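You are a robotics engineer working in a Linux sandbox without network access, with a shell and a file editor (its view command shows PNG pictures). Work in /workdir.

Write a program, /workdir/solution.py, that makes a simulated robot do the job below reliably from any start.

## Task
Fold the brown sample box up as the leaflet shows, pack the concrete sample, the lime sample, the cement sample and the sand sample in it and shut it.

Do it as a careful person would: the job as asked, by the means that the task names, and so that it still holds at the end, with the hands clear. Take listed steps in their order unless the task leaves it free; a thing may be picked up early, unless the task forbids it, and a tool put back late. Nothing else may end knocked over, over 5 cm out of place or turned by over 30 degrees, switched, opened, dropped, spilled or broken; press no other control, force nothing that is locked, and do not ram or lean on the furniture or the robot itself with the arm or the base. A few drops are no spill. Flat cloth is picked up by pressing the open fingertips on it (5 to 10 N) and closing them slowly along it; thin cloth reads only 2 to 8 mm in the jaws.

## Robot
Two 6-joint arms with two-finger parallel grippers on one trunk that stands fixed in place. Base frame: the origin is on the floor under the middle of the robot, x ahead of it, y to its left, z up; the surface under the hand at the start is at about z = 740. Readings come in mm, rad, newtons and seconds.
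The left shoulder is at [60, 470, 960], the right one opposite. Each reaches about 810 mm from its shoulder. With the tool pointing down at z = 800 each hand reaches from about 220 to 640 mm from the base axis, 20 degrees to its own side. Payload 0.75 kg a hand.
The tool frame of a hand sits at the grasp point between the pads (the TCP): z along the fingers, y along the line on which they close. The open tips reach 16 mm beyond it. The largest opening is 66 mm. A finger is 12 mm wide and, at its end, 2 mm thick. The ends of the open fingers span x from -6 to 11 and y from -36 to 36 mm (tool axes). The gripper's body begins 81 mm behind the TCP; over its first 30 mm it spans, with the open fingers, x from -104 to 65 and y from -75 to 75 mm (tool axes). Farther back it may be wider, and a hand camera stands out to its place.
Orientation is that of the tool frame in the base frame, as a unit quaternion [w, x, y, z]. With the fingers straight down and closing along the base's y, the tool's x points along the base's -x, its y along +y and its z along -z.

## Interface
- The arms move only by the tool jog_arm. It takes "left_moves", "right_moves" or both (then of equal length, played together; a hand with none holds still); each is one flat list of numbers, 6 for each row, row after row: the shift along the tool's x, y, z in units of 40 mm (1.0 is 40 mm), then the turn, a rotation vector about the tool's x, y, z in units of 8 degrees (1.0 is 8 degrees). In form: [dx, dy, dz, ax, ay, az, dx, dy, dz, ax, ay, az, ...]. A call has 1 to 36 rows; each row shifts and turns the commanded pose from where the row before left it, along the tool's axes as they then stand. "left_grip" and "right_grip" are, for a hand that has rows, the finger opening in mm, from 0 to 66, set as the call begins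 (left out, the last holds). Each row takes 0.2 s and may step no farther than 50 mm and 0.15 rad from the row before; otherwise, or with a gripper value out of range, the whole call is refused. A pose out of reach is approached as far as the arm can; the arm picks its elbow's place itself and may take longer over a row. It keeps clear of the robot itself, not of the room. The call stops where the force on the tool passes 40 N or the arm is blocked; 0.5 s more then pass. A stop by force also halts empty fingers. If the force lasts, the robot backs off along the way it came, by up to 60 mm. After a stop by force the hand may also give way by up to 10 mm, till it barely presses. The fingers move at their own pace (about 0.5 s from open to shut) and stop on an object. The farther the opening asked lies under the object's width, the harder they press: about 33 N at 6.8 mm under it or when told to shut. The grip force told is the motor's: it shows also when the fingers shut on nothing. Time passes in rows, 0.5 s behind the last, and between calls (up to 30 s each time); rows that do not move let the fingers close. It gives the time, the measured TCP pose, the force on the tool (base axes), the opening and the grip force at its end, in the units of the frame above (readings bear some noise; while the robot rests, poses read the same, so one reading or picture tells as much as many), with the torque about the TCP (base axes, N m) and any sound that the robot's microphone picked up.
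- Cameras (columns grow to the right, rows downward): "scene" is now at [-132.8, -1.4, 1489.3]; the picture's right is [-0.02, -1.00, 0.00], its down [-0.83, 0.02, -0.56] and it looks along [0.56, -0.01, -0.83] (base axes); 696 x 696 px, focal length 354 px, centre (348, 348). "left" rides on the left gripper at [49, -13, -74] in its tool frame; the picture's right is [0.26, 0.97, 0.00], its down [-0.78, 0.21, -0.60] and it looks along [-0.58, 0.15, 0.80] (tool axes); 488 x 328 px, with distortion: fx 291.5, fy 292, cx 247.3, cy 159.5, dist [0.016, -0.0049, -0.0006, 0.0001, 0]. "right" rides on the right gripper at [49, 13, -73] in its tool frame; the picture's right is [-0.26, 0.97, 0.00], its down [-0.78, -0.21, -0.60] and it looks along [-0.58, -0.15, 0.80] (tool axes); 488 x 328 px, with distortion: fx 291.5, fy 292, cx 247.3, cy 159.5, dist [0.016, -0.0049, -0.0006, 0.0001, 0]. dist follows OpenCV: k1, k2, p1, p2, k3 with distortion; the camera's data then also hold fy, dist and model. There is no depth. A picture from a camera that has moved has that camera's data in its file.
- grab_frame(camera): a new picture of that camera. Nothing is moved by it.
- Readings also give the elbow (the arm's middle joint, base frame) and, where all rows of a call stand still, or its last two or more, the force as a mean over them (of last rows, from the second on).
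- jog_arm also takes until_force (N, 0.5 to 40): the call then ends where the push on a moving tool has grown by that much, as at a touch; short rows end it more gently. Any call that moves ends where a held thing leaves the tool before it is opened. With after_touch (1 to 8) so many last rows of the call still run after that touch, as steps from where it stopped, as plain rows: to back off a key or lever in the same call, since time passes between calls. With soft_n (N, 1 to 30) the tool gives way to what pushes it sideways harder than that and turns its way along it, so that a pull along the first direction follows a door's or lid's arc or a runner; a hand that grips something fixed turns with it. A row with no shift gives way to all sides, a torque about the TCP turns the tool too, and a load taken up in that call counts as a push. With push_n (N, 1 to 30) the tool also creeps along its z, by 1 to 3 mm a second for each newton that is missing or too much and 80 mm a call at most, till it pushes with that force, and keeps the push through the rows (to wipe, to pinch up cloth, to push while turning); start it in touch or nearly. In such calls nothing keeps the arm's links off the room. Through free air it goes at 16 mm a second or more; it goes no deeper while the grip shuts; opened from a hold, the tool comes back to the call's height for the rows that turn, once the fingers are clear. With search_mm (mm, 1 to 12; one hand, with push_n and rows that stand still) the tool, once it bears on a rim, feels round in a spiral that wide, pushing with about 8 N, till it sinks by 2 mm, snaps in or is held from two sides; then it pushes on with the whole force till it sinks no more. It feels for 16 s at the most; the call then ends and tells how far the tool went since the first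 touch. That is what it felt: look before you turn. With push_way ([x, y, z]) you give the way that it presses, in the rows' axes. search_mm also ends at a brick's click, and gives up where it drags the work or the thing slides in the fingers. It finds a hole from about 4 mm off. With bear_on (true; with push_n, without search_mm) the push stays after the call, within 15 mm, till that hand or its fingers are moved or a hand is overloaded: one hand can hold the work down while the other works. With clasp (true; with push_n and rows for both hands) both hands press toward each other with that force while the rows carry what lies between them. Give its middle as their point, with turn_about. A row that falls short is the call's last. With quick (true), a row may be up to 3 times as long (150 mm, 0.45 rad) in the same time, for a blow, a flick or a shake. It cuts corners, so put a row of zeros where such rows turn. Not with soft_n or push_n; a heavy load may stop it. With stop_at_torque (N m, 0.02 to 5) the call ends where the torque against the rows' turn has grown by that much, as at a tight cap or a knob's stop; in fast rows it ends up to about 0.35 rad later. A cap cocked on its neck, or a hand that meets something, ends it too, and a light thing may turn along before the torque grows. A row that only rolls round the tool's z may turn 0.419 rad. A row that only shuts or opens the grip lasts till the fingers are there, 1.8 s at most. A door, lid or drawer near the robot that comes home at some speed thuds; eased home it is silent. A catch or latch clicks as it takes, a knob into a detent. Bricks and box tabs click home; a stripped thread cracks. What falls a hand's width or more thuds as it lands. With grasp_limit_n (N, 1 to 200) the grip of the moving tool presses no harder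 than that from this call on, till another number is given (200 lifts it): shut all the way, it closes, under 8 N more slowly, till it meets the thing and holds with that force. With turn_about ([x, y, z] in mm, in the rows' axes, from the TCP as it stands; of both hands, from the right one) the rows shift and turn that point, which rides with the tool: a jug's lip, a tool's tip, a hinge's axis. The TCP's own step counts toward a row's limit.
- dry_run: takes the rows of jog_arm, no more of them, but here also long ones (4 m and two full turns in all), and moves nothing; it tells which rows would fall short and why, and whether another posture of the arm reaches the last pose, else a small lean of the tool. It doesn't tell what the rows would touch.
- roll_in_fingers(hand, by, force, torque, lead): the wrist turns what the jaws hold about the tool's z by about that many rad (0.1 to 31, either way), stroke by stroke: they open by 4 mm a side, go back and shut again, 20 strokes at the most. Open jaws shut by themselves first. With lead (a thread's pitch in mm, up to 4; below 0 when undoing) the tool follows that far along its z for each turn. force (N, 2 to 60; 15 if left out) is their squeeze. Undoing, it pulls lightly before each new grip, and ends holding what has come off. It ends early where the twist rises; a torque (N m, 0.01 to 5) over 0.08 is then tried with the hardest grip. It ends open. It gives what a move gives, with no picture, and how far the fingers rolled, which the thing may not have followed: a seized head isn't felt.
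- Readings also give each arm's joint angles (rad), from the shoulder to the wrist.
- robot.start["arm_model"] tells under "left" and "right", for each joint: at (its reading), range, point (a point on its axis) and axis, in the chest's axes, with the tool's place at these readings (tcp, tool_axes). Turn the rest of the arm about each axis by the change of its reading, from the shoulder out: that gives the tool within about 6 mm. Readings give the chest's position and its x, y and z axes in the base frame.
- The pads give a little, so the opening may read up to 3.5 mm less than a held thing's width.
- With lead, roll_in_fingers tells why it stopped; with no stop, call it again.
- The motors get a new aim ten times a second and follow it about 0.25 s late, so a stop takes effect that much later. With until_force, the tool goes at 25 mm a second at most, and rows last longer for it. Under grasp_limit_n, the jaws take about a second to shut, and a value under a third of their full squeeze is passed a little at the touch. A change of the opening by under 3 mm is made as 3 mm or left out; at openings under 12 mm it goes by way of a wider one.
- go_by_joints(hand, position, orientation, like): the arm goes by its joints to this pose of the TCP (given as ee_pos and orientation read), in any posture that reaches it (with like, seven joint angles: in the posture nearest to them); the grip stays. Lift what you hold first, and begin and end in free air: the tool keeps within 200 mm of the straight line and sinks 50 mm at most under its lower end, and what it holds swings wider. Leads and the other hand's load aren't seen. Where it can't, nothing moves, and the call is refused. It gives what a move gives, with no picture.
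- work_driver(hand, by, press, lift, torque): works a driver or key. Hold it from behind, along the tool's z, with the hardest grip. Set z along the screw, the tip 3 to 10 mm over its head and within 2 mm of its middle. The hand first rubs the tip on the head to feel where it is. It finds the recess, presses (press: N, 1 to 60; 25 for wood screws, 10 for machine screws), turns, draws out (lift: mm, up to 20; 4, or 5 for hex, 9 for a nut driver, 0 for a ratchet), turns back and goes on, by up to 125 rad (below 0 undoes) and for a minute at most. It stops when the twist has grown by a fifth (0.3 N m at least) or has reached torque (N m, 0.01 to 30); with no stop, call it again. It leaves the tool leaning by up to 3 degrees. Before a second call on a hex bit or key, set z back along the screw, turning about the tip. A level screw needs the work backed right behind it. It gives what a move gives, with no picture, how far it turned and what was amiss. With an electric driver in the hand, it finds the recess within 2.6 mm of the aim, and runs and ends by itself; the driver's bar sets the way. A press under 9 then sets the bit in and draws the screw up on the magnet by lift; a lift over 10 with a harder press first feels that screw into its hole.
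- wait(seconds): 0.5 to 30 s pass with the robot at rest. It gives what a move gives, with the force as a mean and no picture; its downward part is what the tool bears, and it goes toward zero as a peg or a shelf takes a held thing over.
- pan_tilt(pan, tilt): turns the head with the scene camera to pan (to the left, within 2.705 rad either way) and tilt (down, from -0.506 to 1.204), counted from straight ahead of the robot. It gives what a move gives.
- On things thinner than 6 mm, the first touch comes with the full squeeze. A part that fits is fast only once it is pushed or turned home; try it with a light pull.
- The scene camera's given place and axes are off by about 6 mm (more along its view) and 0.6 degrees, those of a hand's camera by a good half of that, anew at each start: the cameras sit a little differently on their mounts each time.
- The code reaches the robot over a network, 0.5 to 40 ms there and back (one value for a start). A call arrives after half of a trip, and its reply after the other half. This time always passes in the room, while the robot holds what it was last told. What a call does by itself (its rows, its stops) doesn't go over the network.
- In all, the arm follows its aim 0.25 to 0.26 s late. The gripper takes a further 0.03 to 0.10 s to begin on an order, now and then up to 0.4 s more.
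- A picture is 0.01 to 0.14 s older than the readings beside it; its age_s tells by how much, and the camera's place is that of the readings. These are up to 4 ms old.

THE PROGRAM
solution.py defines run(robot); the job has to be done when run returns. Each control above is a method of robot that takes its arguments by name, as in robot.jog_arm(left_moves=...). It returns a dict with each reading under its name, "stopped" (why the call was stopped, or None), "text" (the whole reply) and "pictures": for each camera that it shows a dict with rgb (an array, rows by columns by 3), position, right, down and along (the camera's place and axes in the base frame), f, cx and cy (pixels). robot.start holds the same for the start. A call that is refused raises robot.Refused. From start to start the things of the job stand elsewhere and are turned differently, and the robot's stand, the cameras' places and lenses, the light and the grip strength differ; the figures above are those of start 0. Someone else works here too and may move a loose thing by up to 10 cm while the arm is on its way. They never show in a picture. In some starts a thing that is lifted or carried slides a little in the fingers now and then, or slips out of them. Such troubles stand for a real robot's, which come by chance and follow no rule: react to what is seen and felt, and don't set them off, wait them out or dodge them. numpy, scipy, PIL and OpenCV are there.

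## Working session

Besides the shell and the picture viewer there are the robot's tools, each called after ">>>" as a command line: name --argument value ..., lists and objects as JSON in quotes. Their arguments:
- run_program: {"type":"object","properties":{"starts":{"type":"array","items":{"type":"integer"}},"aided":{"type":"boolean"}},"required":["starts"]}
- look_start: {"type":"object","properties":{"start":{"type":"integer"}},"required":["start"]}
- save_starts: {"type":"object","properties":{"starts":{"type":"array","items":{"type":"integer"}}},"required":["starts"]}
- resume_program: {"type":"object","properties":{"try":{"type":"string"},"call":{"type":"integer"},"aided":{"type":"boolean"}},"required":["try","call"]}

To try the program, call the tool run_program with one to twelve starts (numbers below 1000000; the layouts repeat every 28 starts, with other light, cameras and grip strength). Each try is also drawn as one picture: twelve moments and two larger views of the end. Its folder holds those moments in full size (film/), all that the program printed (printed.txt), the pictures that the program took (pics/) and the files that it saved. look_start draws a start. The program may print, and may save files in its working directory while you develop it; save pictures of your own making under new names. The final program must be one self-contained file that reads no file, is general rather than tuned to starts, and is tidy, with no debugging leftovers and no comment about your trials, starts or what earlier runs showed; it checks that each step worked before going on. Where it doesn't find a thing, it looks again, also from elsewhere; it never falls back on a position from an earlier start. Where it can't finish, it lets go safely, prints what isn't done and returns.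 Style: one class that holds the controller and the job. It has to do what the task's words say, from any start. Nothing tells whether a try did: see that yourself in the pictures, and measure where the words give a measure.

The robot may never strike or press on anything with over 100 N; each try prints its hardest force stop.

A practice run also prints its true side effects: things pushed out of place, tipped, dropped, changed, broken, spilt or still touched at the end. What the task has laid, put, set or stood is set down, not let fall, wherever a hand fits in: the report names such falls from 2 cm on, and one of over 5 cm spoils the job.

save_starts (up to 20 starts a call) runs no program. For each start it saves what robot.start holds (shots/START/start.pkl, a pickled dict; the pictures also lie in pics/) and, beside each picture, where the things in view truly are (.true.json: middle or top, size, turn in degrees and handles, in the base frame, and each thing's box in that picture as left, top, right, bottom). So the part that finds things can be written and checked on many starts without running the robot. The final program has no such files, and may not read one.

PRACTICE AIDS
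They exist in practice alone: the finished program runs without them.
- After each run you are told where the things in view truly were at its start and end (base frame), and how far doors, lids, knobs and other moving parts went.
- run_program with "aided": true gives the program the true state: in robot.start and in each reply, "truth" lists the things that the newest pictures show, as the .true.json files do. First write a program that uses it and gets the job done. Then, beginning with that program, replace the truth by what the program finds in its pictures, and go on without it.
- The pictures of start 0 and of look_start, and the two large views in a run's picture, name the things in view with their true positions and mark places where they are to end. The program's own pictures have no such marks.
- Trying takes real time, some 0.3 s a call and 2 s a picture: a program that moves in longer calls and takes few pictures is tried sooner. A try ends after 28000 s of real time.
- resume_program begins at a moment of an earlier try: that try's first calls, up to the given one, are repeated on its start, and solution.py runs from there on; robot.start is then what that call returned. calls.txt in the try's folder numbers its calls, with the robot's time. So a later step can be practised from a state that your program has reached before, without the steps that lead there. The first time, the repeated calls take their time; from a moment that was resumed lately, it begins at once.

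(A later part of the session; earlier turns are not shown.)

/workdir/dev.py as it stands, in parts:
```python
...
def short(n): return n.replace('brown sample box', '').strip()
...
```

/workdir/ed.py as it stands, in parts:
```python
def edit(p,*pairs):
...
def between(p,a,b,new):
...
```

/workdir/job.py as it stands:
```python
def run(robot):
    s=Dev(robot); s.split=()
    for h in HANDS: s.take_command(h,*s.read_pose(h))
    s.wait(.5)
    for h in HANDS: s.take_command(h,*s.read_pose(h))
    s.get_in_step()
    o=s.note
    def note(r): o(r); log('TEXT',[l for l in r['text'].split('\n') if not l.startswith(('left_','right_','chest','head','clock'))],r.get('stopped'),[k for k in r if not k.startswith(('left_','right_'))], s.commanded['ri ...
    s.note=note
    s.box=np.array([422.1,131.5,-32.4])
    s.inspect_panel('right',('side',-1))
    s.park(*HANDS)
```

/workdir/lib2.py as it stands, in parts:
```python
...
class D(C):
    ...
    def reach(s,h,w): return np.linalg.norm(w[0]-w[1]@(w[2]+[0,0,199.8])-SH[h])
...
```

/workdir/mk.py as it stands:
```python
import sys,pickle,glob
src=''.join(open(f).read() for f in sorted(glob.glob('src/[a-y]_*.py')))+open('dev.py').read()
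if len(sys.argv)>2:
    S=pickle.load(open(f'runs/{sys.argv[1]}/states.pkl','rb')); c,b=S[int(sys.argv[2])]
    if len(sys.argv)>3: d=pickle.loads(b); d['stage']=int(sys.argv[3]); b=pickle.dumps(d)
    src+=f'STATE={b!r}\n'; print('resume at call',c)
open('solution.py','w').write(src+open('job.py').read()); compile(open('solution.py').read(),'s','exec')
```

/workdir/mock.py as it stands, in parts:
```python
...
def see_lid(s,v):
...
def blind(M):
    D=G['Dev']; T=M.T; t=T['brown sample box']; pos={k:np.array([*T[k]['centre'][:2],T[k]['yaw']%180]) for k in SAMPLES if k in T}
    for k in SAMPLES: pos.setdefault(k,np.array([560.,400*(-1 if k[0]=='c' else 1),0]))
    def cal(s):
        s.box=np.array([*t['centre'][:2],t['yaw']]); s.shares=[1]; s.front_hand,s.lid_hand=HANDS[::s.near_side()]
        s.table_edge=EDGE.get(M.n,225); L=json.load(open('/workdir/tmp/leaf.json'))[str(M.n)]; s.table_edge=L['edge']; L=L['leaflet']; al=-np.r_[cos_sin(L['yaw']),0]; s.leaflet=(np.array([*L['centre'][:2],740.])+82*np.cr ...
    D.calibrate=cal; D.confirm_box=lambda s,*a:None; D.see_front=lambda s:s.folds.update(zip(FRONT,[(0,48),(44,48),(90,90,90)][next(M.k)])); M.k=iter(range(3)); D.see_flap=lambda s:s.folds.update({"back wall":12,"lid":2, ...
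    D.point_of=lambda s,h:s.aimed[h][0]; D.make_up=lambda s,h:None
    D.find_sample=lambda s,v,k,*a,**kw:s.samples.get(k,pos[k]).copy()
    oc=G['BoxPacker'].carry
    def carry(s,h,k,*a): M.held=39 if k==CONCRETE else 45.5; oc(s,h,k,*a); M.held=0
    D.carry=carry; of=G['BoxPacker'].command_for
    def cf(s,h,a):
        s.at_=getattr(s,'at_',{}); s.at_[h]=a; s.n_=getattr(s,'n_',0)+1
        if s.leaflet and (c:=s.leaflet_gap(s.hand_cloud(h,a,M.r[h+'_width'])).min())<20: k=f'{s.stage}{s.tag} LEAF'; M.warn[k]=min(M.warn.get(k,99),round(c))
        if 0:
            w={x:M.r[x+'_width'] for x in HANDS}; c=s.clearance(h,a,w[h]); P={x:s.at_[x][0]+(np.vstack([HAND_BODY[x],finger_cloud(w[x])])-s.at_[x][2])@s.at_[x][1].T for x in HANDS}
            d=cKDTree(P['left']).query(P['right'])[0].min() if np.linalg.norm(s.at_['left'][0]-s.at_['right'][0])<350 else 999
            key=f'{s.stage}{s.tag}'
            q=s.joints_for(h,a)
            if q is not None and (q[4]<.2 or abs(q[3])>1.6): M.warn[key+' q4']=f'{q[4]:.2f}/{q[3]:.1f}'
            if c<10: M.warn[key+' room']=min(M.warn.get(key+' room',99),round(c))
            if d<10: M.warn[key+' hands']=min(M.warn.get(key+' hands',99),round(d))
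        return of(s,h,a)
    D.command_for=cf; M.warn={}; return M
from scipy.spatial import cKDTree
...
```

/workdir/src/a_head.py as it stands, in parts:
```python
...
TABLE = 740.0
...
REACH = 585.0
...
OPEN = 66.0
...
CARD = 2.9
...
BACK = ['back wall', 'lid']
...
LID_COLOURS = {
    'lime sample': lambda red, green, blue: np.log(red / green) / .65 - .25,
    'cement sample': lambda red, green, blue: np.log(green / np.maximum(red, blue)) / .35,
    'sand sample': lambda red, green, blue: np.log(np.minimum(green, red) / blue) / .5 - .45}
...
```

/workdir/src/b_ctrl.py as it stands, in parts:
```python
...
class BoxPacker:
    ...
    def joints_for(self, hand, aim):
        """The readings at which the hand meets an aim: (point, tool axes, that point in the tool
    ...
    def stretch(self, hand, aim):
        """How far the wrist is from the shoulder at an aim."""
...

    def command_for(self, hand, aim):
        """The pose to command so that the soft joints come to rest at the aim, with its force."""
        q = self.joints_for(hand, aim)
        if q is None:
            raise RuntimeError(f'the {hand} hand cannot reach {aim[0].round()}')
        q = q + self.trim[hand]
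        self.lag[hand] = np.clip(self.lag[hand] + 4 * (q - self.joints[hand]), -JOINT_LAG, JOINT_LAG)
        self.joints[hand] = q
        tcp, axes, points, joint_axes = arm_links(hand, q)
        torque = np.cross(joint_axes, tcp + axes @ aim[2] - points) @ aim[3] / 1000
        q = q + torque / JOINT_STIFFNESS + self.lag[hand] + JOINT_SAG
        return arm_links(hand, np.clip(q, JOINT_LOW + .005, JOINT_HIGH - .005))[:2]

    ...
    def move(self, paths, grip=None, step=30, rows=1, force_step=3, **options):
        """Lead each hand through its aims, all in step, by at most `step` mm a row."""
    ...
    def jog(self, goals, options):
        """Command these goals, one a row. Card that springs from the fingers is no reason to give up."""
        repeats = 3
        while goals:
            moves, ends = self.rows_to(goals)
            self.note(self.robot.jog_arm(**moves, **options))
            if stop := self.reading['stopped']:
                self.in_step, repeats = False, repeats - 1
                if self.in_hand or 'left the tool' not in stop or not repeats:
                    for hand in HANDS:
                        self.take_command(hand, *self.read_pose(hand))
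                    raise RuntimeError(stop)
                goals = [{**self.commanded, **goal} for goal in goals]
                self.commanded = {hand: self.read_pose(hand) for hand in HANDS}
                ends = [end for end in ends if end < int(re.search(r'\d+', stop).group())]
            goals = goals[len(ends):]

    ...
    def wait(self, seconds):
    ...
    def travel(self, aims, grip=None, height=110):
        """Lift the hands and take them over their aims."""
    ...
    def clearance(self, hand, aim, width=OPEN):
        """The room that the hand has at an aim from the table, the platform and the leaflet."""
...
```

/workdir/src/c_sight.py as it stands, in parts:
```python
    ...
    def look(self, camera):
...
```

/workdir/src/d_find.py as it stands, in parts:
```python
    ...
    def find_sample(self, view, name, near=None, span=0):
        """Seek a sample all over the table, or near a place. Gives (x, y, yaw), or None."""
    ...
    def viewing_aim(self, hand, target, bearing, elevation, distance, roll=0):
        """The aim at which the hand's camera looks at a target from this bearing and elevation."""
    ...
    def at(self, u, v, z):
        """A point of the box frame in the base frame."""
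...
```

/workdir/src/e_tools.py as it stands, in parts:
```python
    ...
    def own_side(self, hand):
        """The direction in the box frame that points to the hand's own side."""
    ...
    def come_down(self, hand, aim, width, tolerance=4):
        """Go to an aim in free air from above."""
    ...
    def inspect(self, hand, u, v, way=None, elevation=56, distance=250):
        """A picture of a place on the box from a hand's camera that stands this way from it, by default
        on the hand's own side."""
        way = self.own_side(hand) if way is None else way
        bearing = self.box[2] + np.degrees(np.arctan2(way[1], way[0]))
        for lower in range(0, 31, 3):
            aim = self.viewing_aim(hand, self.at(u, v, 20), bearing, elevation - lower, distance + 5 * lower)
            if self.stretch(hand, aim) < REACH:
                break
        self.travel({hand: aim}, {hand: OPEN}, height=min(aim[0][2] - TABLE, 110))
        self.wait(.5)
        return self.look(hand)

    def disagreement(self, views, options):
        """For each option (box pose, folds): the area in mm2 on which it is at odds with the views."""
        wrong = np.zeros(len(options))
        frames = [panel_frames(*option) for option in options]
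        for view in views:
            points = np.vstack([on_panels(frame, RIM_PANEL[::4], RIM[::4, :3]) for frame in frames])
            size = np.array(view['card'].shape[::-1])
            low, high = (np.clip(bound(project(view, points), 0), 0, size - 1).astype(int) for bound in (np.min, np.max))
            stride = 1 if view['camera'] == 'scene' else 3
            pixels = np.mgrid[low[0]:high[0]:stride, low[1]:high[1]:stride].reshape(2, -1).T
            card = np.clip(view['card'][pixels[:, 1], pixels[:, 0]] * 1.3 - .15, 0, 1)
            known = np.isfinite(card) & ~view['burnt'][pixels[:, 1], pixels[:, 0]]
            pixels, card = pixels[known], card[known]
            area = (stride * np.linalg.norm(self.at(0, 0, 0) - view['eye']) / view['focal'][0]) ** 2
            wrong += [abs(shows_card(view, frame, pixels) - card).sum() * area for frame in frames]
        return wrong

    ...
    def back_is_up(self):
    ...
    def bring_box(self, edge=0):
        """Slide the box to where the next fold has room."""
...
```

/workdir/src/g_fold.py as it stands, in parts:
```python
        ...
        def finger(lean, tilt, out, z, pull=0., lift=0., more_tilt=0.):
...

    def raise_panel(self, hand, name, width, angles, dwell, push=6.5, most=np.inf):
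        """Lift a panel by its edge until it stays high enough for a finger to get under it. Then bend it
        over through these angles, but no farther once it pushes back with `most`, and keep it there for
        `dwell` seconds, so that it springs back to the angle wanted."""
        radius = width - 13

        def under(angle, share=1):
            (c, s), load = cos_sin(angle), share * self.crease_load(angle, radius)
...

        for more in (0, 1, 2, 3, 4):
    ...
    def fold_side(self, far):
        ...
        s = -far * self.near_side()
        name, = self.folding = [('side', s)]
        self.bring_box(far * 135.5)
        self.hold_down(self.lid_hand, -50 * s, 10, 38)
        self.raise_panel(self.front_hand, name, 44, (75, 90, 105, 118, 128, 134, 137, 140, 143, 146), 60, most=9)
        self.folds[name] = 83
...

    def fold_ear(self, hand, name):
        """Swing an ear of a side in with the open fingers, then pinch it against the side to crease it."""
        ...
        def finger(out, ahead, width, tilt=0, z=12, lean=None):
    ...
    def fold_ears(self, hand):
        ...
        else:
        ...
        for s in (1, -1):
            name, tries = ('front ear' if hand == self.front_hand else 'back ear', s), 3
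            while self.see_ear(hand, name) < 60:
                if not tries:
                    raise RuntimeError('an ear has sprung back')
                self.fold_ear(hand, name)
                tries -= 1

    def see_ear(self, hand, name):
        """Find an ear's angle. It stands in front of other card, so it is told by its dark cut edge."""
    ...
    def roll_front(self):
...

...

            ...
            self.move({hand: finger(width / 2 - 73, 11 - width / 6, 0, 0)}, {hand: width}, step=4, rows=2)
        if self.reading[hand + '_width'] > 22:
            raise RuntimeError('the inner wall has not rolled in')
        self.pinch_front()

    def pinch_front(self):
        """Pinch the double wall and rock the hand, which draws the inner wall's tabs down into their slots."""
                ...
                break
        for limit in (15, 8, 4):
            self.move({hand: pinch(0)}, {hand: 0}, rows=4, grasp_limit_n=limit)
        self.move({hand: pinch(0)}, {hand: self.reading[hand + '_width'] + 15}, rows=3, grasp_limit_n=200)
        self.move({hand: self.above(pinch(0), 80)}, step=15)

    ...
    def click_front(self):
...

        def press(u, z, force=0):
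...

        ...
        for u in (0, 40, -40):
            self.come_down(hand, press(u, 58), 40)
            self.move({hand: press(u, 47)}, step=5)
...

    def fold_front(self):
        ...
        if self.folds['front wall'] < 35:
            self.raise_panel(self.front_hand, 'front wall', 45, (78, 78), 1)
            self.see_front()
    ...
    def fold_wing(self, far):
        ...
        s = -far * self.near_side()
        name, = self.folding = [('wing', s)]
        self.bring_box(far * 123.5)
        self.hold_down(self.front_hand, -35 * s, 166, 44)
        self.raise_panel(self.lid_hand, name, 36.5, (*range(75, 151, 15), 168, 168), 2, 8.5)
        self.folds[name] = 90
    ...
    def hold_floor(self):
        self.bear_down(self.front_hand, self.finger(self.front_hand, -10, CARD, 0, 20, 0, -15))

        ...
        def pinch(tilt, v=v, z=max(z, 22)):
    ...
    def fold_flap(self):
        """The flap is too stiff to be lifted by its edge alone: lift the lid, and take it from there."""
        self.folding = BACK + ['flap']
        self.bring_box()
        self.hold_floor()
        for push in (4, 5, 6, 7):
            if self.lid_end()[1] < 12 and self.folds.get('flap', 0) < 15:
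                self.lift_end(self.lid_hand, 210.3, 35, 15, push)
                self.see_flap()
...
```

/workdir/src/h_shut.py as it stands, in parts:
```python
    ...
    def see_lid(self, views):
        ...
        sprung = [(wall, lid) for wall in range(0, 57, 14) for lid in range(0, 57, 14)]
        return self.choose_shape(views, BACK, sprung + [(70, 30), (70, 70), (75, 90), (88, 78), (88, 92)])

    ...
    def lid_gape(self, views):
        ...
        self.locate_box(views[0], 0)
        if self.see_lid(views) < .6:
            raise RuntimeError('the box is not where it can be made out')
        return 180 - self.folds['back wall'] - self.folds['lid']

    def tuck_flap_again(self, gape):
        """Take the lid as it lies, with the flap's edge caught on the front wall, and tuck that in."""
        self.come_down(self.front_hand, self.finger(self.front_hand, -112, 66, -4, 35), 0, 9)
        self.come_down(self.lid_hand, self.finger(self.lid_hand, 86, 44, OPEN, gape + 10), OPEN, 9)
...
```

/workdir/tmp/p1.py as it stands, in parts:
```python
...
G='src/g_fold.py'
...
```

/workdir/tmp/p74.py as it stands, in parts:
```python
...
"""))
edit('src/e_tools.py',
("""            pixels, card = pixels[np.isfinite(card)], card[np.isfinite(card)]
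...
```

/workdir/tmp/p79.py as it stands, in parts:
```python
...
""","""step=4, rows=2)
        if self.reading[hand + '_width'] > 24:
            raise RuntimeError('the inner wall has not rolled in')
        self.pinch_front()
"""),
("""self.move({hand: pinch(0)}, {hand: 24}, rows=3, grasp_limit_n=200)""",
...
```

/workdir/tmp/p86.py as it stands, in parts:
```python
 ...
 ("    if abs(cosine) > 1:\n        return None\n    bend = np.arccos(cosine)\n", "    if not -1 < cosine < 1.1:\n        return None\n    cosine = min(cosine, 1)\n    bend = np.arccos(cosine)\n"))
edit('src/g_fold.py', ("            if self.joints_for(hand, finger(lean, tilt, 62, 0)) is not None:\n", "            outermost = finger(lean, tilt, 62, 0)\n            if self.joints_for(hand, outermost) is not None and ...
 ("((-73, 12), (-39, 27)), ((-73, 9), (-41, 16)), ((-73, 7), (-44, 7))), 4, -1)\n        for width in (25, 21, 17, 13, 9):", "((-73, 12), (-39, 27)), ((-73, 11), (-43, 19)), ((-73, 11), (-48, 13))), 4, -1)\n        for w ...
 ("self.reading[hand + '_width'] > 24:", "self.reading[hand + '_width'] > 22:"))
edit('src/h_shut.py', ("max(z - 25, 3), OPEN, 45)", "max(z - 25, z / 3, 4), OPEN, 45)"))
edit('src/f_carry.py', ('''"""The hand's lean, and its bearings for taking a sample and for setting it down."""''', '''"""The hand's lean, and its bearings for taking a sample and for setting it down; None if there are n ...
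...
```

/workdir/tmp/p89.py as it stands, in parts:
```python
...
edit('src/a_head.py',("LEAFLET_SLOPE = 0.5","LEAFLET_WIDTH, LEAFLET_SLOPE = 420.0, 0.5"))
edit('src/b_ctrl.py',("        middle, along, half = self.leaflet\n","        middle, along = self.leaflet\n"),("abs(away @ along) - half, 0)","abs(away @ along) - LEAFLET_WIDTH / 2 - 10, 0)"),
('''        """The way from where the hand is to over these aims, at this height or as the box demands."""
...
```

```bash
cd /workdir && cat > tmp/p90.py <<'E'
from ed import *
edit('src/b_ctrl.py',
("""            if stop := self.reading['stopped']:
""","""            short = re.search(r'\\w+ hand out of reach.*', self.reading['text'])
            if stop := self.reading['stopped'] or short and short.group():
"""),
('''    def command_for(self, hand, aim):''','''    def at_ease(self, hand, aim, room):
        """Whether the hand meets an aim well within its joints' ranges, and with this much room round it."""
        q = self.joints_for(hand, aim)
        return (q is not None and q[4] > .3 and abs(q[3]) < 1.6 and abs(q[5]) < 2.7
                and self.stretch(hand, aim) < REACH and self.clearance(hand, aim) > room)

    def command_for(self, hand, aim):'''))
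between('src/e_tools.py','''        """A picture of a place on the box from a hand's camera''','    def disagreement(','''        """A picture of a place on the box from a hand's camera that stands this way from it, by default
        on the hand's own side. Where the hand cannot get such a view, the scene camera's has to do."""
        way = self.own_side(hand) if way is None else way
        bearing = self.box[2] + np.degrees(np.arctan2(way[1], way[0]))
        for lower in range(0, 31, 3):
            aim = self.viewing_aim(hand, self.at(u, v, 20), bearing, elevation - lower, distance + 5 * lower)
            if self.at_ease(hand, aim, 10):
                self.travel({hand: aim}, {hand: OPEN}, height=min(aim[0][2] - TABLE, 110))
                self.wait(.5)
                return self.look(hand)
        return self.look('scene')

''')
edit('src/g_fold.py',
("""        name, = self.folding = [('side', s)]
        self.bring_box(far * 135.5)
""","""        self.bring_box(far * 135.5)
        name, = self.folding = [('side', s)]
"""),
("""        name, = self.folding = [('wing', s)]
        self.bring_box(far * 123.5)
""","""        self.bring_box(far * 123.5)
        name, = self.folding = [('wing', s)]
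"""),
("""    def raise_panel(self, hand, name, width, angles, dwell, push=6.5, most=np.inf):
        \"\"\"Lift a panel by its edge until it stays high enough for a finger to get under it. Then bend it
        over through these angles, but no farther once it pushes back with `most`, and keep it there for
        `dwell` seconds, so that it springs back to the angle wanted.\"\"\"
        radius = width - 13

""","""    def raise_panel(self, hand, name, width, radius, angles, dwell, push=6.5, most=np.inf):
        \"\"\"Lift a panel by its edge until it stays high enough for a finger to get under it. Then bend it over
        at `radius` from its hinge through these angles, but no farther once it pushes back with `most`, and
        keep it there for `dwell` seconds, so that it springs back to the angle wanted.\"\"\"
"""),
("name, 44, (75, 90,","name, 44, 31, (75, 90,"),("'front wall', 45, (78, 78), 1)","'front wall', 45, 32, (78, 78), 1)"),("name, 36.5, (*range","name, 36.5, 21, (*range"),
("""        \"\"\"Fold the two ears on this hand's end of the box.\"\"\"""","""        \"\"\"Fold the two ears on this hand's end of the box. A back ear that stands out would block the back wall.\"\"\""""),
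("""            name, tries = ('front ear' if hand == self.front_hand else 'back ear', s), 3
            while self.see_ear(hand, name) < 60:
                if not tries:
                    raise RuntimeError('an ear has sprung back')
                self.fold_ear(hand, name)
                tries -= 1
""","""            name, square = (('front ear', s), 74) if hand == self.front_hand else (('back ear', s), 86)
            for least in (square, square, square, 70):
                if self.see_ear(hand, name) >= least:
                    break
                self.fold_ear(hand, name)
            else:
                raise RuntimeError('an ear has sprung back')
"""),
("""        if self.reading[hand + '_width'] > 22:
            raise RuntimeError('the inner wall has not rolled in')
        self.pinch_front()
""","""        if self.reading[hand + '_width'] > 24:
            raise RuntimeError('the inner wall has not rolled in')
        self.pinch_front()
"""),
("""        for limit in (15, 8, 4):
            self.move({hand: pinch(0)}, {hand: 0}, rows=4, grasp_limit_n=limit)
""","""        if self.reading[hand + '_width'] > 16:
            raise RuntimeError('the inner wall is caught on the floor')
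        for limit in (15, 8, 4):
            self.move({hand: pinch(0)}, {hand: 0}, rows=4, grasp_limit_n=limit)
"""),
("self.come_down(hand, press(u, 58), 40)","self.come_down(hand, press(u, 58), 40, 8)"),
("self.finger(self.front_hand, -10, CARD, 0, 20, 0, -15)","self.finger(self.front_hand, -20, CARD, 0, 20, 0, -15)"))
edit('src/h_shut.py',
("sprung + [(70, 30), (70, 70), (75, 90), (88, 78), (88, 92)]","sprung + [(28, 76), (50, 76), (70, 30), (70, 70), (75, 90), (88, 78), (88, 92)]"),
("""        self.folding = BACK
        self.bring_box()
        self.hold_floor()
""","""        self.folding = BACK
        if self.folds['back wall'] > 25 and self.back_is_up():
            return
        self.bring_box()
        self.hold_floor()
"""),
("""        if self.see_lid(views) < .6:
            raise RuntimeError('the box is not where it can be made out')
        return 180 - self.folds['back wall'] - self.folds['lid']
""","""        if self.see_lid(views) < .6:
            raise RuntimeError('the box is not where it can be made out')
        gape = 180 - self.folds['back wall'] - self.folds['lid']
        if gape < 13 and any(self.find_sample(views[0], name, self.box, 80) is not None for name in LID_COLOURS):
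            raise RuntimeError('the lid does not cover the samples')
        return gape
"""))
edit('mock.py',("    D.command_for=cf;","""    oi=G['BoxPacker'].inspect
    def ins(s,h,*a,**k):
        v=oi(s,h,*a,**k); q=s.joints[h]; key=f'{s.stage}insp'
        if v['camera']=='scene': M.warn[key]='SCENE'
        elif q[4]<.45 or abs(q[3])>1.35 or abs(q[5])>2.4 or s.clearance(h,s.aimed[h])<25: M.warn[key]=f'{q[3]:.1f}/{q[4]:.2f}/{q[5]:.1f}/{s.clearance(h,s.aimed[h]):.0f}'
        return v
    D.inspect=ins
    D.command_for=cf;"""),("D.find_sample=lambda s,v,k,*a,**kw:s.samples","D.find_sample=lambda s,v,k,*a,**kw:None if s.stage==11 else s.samples"),("s.folds.setdefault(n,-10))[1]","s.folds.setdefault(n,-10)+5)[1]"))
E
PYTHONPATH=. python3 tmp/p90.py && cp job_std.py job.py && time bash allmock.sh; for d in runs/088_start*; do sed 's/  */ /g' $d/log.txt | grep "^track" | tail -3 | awk '{for(i=1;i<=NF;i++) if($i ~ /^[01]\.[0-9][0-9]$/) {printf "%s ", $i; break}}'; echo -n "| "; done
```

```text
0 {1insp: 1.6/1.41/-0.1/37, 2insp: SCENE, 3insp: 1.4/1.09/0.3/105, 4insp: -1.6/1.43/-0.1/82, 5insp: 1.4/1.43/0.2/41, 6insp: -1.4/1.38/0.1/43, 7insp: -1.6/1.55/-0.0/67, 11|1 {1insp: -1.6/1.41/0.1/39, 2insp: SCENE, 3insp: -1.4/1.08/-0.3/94, 4insp: 1.4/0.96/0.7/96, 4fold_ear LEAF: 16, 5insp: -1.4/1.42/-0.1/43, 6insp: 1.4/1.38/-0.1/42, 7insp: |2 {1insp: 1.6/1.41/-0.1/39, 2insp: SCENE, 3insp: 1.4/1.08/0.3/104, 4insp: -1.6/1.43/-0.1/82, 5insp: 1.4/1.43/0.2/42, 6insp: -1.4/1.38/0.1/43, 7insp: -1.6/1.55/-0.0/67, 11|3 {1insp: -1.6/1.41/0.1/39, 2insp: SCENE, 3insp: -1.4/1.08/-0.3/106, 4insp: 1.4/0.98/0.8/111, 5insp: -1.4/1.43/-0.2/43, 6insp: 1.4/1.38/-0.1/44, 7insp: 1.6/1.55/0.0/68, 1|4 {1insp: -1.6/1.40/0.1/39, 2insp: SCENE, 3insp: -1.4/1.08/-0.3/105, 4insp: 1.4/0.97/0.8/110, 5insp: -1.4/1.43/-0.2/43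, 6insp: 1.4/1.38/-0.1/43, 7insp: 1.6/1.55/0.0/67, 1|5 {1insp: 1.6/1.41/-0.1/38, 2insp: SCENE, 3insp: 1.4/1.09/0.3/105, 4insp: -1.6/1.43/-0.1/82, 5insp: 1.4/1.43/0.2/42, 6insp: -1.4/1.38/0.0/43, 7insp: -1.6/1.55/-0.0/68, 11|6 {1insp: -1.6/1.41/0.1/39, 2insp: SCENE, 3insp: -1.4/1.09/-0.3/105, 4insp: 1.4/0.98/0.8/109, 5insp: -1.4/1.43/-0.2/43, 6insp: 1.4/1.38/-0.1/43, 7insp: 1.6/1.55/0.0/67, 1|7 {1insp: -1.6/1.41/0.1/39, 2insp: SCENE, 3insp: -1.4/1.08/-0.3/105, 4insp: 1.4/0.98/0.8/109, 5insp: -1.4/1.43/-0.2/43, 6insp: 1.4/1.38/-0.1/42, 7insp: 1.6/1.55/0.0/66, 1|8 {1insp: -1.6/1.40/0.1/39, 2insp: SCENE, 3insp: -1.4/1.08/-0.3/105, 4insp: 1.4/0.98/0.8/109, 5insp: -1.4/1.43/-0.2/43, 6insp: 1.4/1.38/-0.1/42, 7insp: 1.6/1.55/0.0/66, 1|9 {1insp: 1.6/1.41/-0.1/40, 2insp: SCENE, 3insp: 1.4/1.08/0.3/106, 4insp: -1.6/1.43/-0.1/81, 5insp: 1.4/1.43/0.2/44, 6insp: -1.4/1.38/0.1/43, 7insp: -1.6/1.55/-0.0/67, 11|10 {1insp: -1.6/1.40/0.1/39, 2insp: SCENE, 3insp: -1.4/1.08/-0.3/105, 4insp: 1.4/0.97/0.8/110, 5insp: -1.4/1.43/-0.2/43, 6insp: 1.4/1.38/-0.1/43, 7insp: 1.6/1.55/0.0/67, |11 {1insp: -1.6/1.41/0.1/39, 2insp: SCENE, 3insp: -1.4/1.08/-0.3/106, 4insp: 1.4/0.98/0.8/111, 5insp: -1.4/1.43/-0.2/43, 6insp: 1.4/1.38/-0.1/44, 7insp: 1.6/1.55/0.0/68, |12 {1insp: -1.6/1.40/0.1/39, 2insp: SCENE, 3insp: -1.4/1.08/-0.3/106, 4insp: 1.4/0.98/0.8/111, 5insp: -1.4/1.43/-0.2/43, 6insp: 1.4/1.38/-0.1/44, 7insp: 1.6/1.55/0.0/68, |13 {1insp: -1.6/1.41/0.1/39, 2insp: SCENE, 3insp: -1.4/1.09/-0.4/110, 4insp: 1.4/0.99/0.8/109, 5insp: -1.4/1.44/-0.2/43, 6insp: 1.4/1.39/-0.0/42, 7insp: 1.6/1.54/0.0/66, |14 {1insp: 1.6/1.41/-0.1/40, 2insp: SCENE, 3insp: 1.4/1.09/0.4/106, 4insp: -1.6/1.43/-0.1/81, 5insp: 1.4/1.43/0.2/44, 6insp: -1.4/1.38/0.1/42, 7insp: -1.6/1.55/-0.0/67, 1|15 {1insp: 1.6/1.41/-0.1/39, 2insp: SCENE,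 3insp: 1.4/1.09/0.4/110, 4insp: -1.6/1.43/-0.1/82, 5insp: 1.4/1.44/0.2/43, 6insp: -1.4/1.39/0.0/43, 7insp: -1.6/1.54/-0.0/67, 1|16 {1insp: -1.6/1.41/0.0/39, 2insp: SCENE, 3insp: -1.4/1.08/-0.3/106, 4insp: 1.4/0.98/0.8/110, 5insp: -1.4/1.43/-0.2/43, 6insp: 1.4/1.38/-0.0/43, 7insp: 1.6/1.55/0.0/67, |17 {1insp: -1.6/1.41/0.1/39, 2insp: SCENE, 3insp: -1.4/1.09/-0.3/105, 4insp: 1.4/0.98/0.8/109, 5insp: -1.4/1.43/-0.2/43, 6insp: 1.4/1.38/-0.1/42, 7insp: 1.6/1.55/0.0/66, |18 {1insp: -1.6/1.41/0.1/39, 2insp: SCENE, 3insp: -1.4/1.08/-0.3/106, 4insp: 1.4/0.98/0.8/109, 5insp: -1.4/1.43/-0.2/43, 6insp: 1.4/1.39/-0.0/42, 7insp: 1.6/1.55/0.0/66, |19 {1insp: -1.6/1.40/0.1/39, 2insp: SCENE, 3insp: -1.4/1.08/-0.3/106, 4insp: 1.4/0.98/0.8/111, 5insp: -1.4/1.43/-0.2/43, 6insp: 1.4/1.38/-0.1/44, 7insp: 1.6/1.55/0.0/68, |20 {1insp: -1.6/1.41/0.1/39, 2insp: SCENE, 3insp: -1.4/1.09/-0.3/105, 4insp: 1.4/0.98/0.8/110, 5insp: -1.4/1.43/-0.2/43, 6insp: 1.4/1.38/-0.1/43, 7insp: 1.6/1.55/0.0/67, |21 {1insp: 1.6/1.41/-0.0/40, 2insp: SCENE, 3insp: 1.4/1.08/0.3/105, 4insp: -1.6/1.43/-0.1/82, 5insp: 1.4/1.43/0.2/43, 6insp: -1.4/1.38/0.0/43, 7insp: -1.6/1.55/-0.0/67, 1|22 {1insp: -1.6/1.40/0.1/39, 2insp: SCENE, 3insp: -1.4/1.08/-0.3/105, 4insp: 1.4/0.98/0.8/111, 5insp: -1.4/1.43/-0.2/43, 6insp: 1.4/1.38/-0.1/44, 7insp: 1.6/1.55/0.0/68, |23 {1insp: -1.6/1.40/0.0/39, 2insp: SCENE, 3insp: -1.4/1.08/-0.3/105, 4insp: 1.4/0.97/0.8/110, 5insp: -1.4/1.43/-0.2/43, 6insp: 1.4/1.38/-0.0/43, 7insp: 1.6/1.54/0.0/67, |24 {1insp: -1.6/1.41/0.1/39, 2insp: SCENE, 3insp: -1.4/1.08/-0.3/105, 4insp: 1.4/0.98/0.8/111, 5insp: -1.4/1.43/-0.2/43, 6insp: 1.4/1.38/-0.1/44, 7insp: 1.6/1.55/0.0/68, |25 {1insp: -1.6/1.41/0.1/39, 2insp: SCENE, 3insp: -1.4/1.08/-0.3/105, 4insp: 1.4/0.98/0.8/110, 5insp: -1.4/1.43/-0.2/43, 6insp: 1.4/1.38/-0.1/43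, 7insp: 1.6/1.55/0.0/67, |26 {1insp: 1.6/1.41/-0.0/39, 2insp: SCENE, 3insp: 1.4/1.09/0.3/105, 4insp: -1.6/1.43/-0.1/81, 5insp: 1.4/1.43/0.2/43, 6insp: -1.4/1.38/0.0/43, 7insp: -1.6/1.55/-0.0/67, 1|27 {1insp: -1.6/1.40/0.1/39, 2insp: SCENE, 3insp: -1.4/1.08/-0.3/106, 4insp: 1.4/0.97/0.8/111, 5insp: -1.4/1.43/-0.2/43, 6insp: 1.4/1.38/-0.1/44, 7insp: 1.6/1.55/0.0/68, |1.00 1.00 1.00 | 0.91 0.95 0.95 | 0.70 0.71 0.57 | 1.03 1.03 1.02 | 0.96 0.93 0.94 | 0.98 0.99 0.99 | 0.99 0.98 0.99 | 0.82 0.81 0.81 | 0.88 0.88 0.88 | 0.97 0.98 0.97 | 0.99 0.99 0.99 | 1.01 1.01 1.00 | 
real	2m1.658s
user	3m57.787s
sys	0m0.156s
```

```bash
cd /workdir && wc -l src/*.py && grep -n "at_ease" -A22 src/b_ctrl.py | head -60 && grep -n "1.35" mock.py
```

```text
   246 src/a_head.py
   291 src/b_ctrl.py
   155 src/c_sight.py
   167 src/d_find.py
   233 src/e_tools.py
   181 src/f_carry.py
   375 src/g_fold.py
   161 src/h_shut.py
    92 src/x_run.py
  1901 total
93:    def at_ease(self, hand, aim, room):
94-        """Whether the hand meets an aim well within its joints' ranges, and with this much room round it."""
95-        q = self.joints_for(hand, aim)
96-        return (q is not None and q[4] > .3 and abs(q[3]) < 1.6 and abs(q[5]) < 2.7
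97-                and self.stretch(hand, aim) < REACH and self.clearance(hand, aim) > room)
98-
99-    def command_for(self, hand, aim):
100-        """The pose to command so that the soft joints come to rest at the aim, with its force."""
101-        q = self.joints_for(hand, aim)
102-        if q is None:
103-            raise RuntimeError(f'the {hand} hand cannot reach {aim[0].round()}')
104-        q = q + self.trim[hand]
105-        self.lag[hand] = np.clip(self.lag[hand] + 4 * (q - self.joints[hand]), -JOINT_LAG, JOINT_LAG)
106-        self.joints[hand] = q
107-        tcp, axes, points, joint_axes = arm_links(hand, q)
108-        torque = np.cross(joint_axes, tcp + axes @ aim[2] - points) @ aim[3] / 1000
109-        q = q + torque / JOINT_STIFFNESS + self.lag[hand] + JOINT_SAG
110-        return arm_links(hand, np.clip(q, JOINT_LOW + .005, JOINT_HIGH - .005))[:2]
111-
112-    def note(self, reply):
113-        self.reading = {**self.reading, **reply}
114-        self.clicks += sum(line.count('click') for line in reply['text'].split('\n') if 'heard' in line)
115-
73:        elif q[4]<.45 or abs(q[3])>1.35 or abs(q[5])>2.4 or s.clearance(h,s.aimed[h])<25: M.warn[key]=f'{q[3]:.1f}/{q[4]:.2f}/{q[5]:.1f}/{s.clearance(h,s.aimed[h]):.0f}'
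```

```bash
cd /workdir && sed -i 's/abs(q\[3\]) < 1.6 and/abs(q[3]) < 2.1 and/' src/b_ctrl.py && sed -i 's/abs(q\[3\])>1.35/abs(q[3])>2.0/' mock.py && cat allmock.sh && (timeout 500 bash allmock.sh 2>&1 | cut -c1-260 | tail -40)
```

```text
cd /workdir; python3 mk.py; (N=1 python3 mock.py $(seq 0 13) > tmp/o1.txt & N=1 python3 mock.py $(seq 14 27) > tmp/o2.txt; wait); cat tmp/o1.txt tmp/o2.txt | grep -v "^ " | grep . | sed "s/raise_panel/rp/g; s/ hands/H/g; s/'//g; s/=== stage.*//; s/Traceback.*//; s/t=[0-9]* //" | cut -c1-170 | tr '\n' '|'
0 {} |1 {4fold_ear LEAF: 16} |2 {} |3 {} |4 {} |5 {} |6 {} |7 {} |8 {} |9 {} |10 {} |11 {} |12 {} |13 {} |14 {} |15 {} |16 {} |17 {} |18 {} |19 {} |20 {} |21 {} |22 {} |23 {} |24 {} |25 {} |26 {} |27 {} |
```

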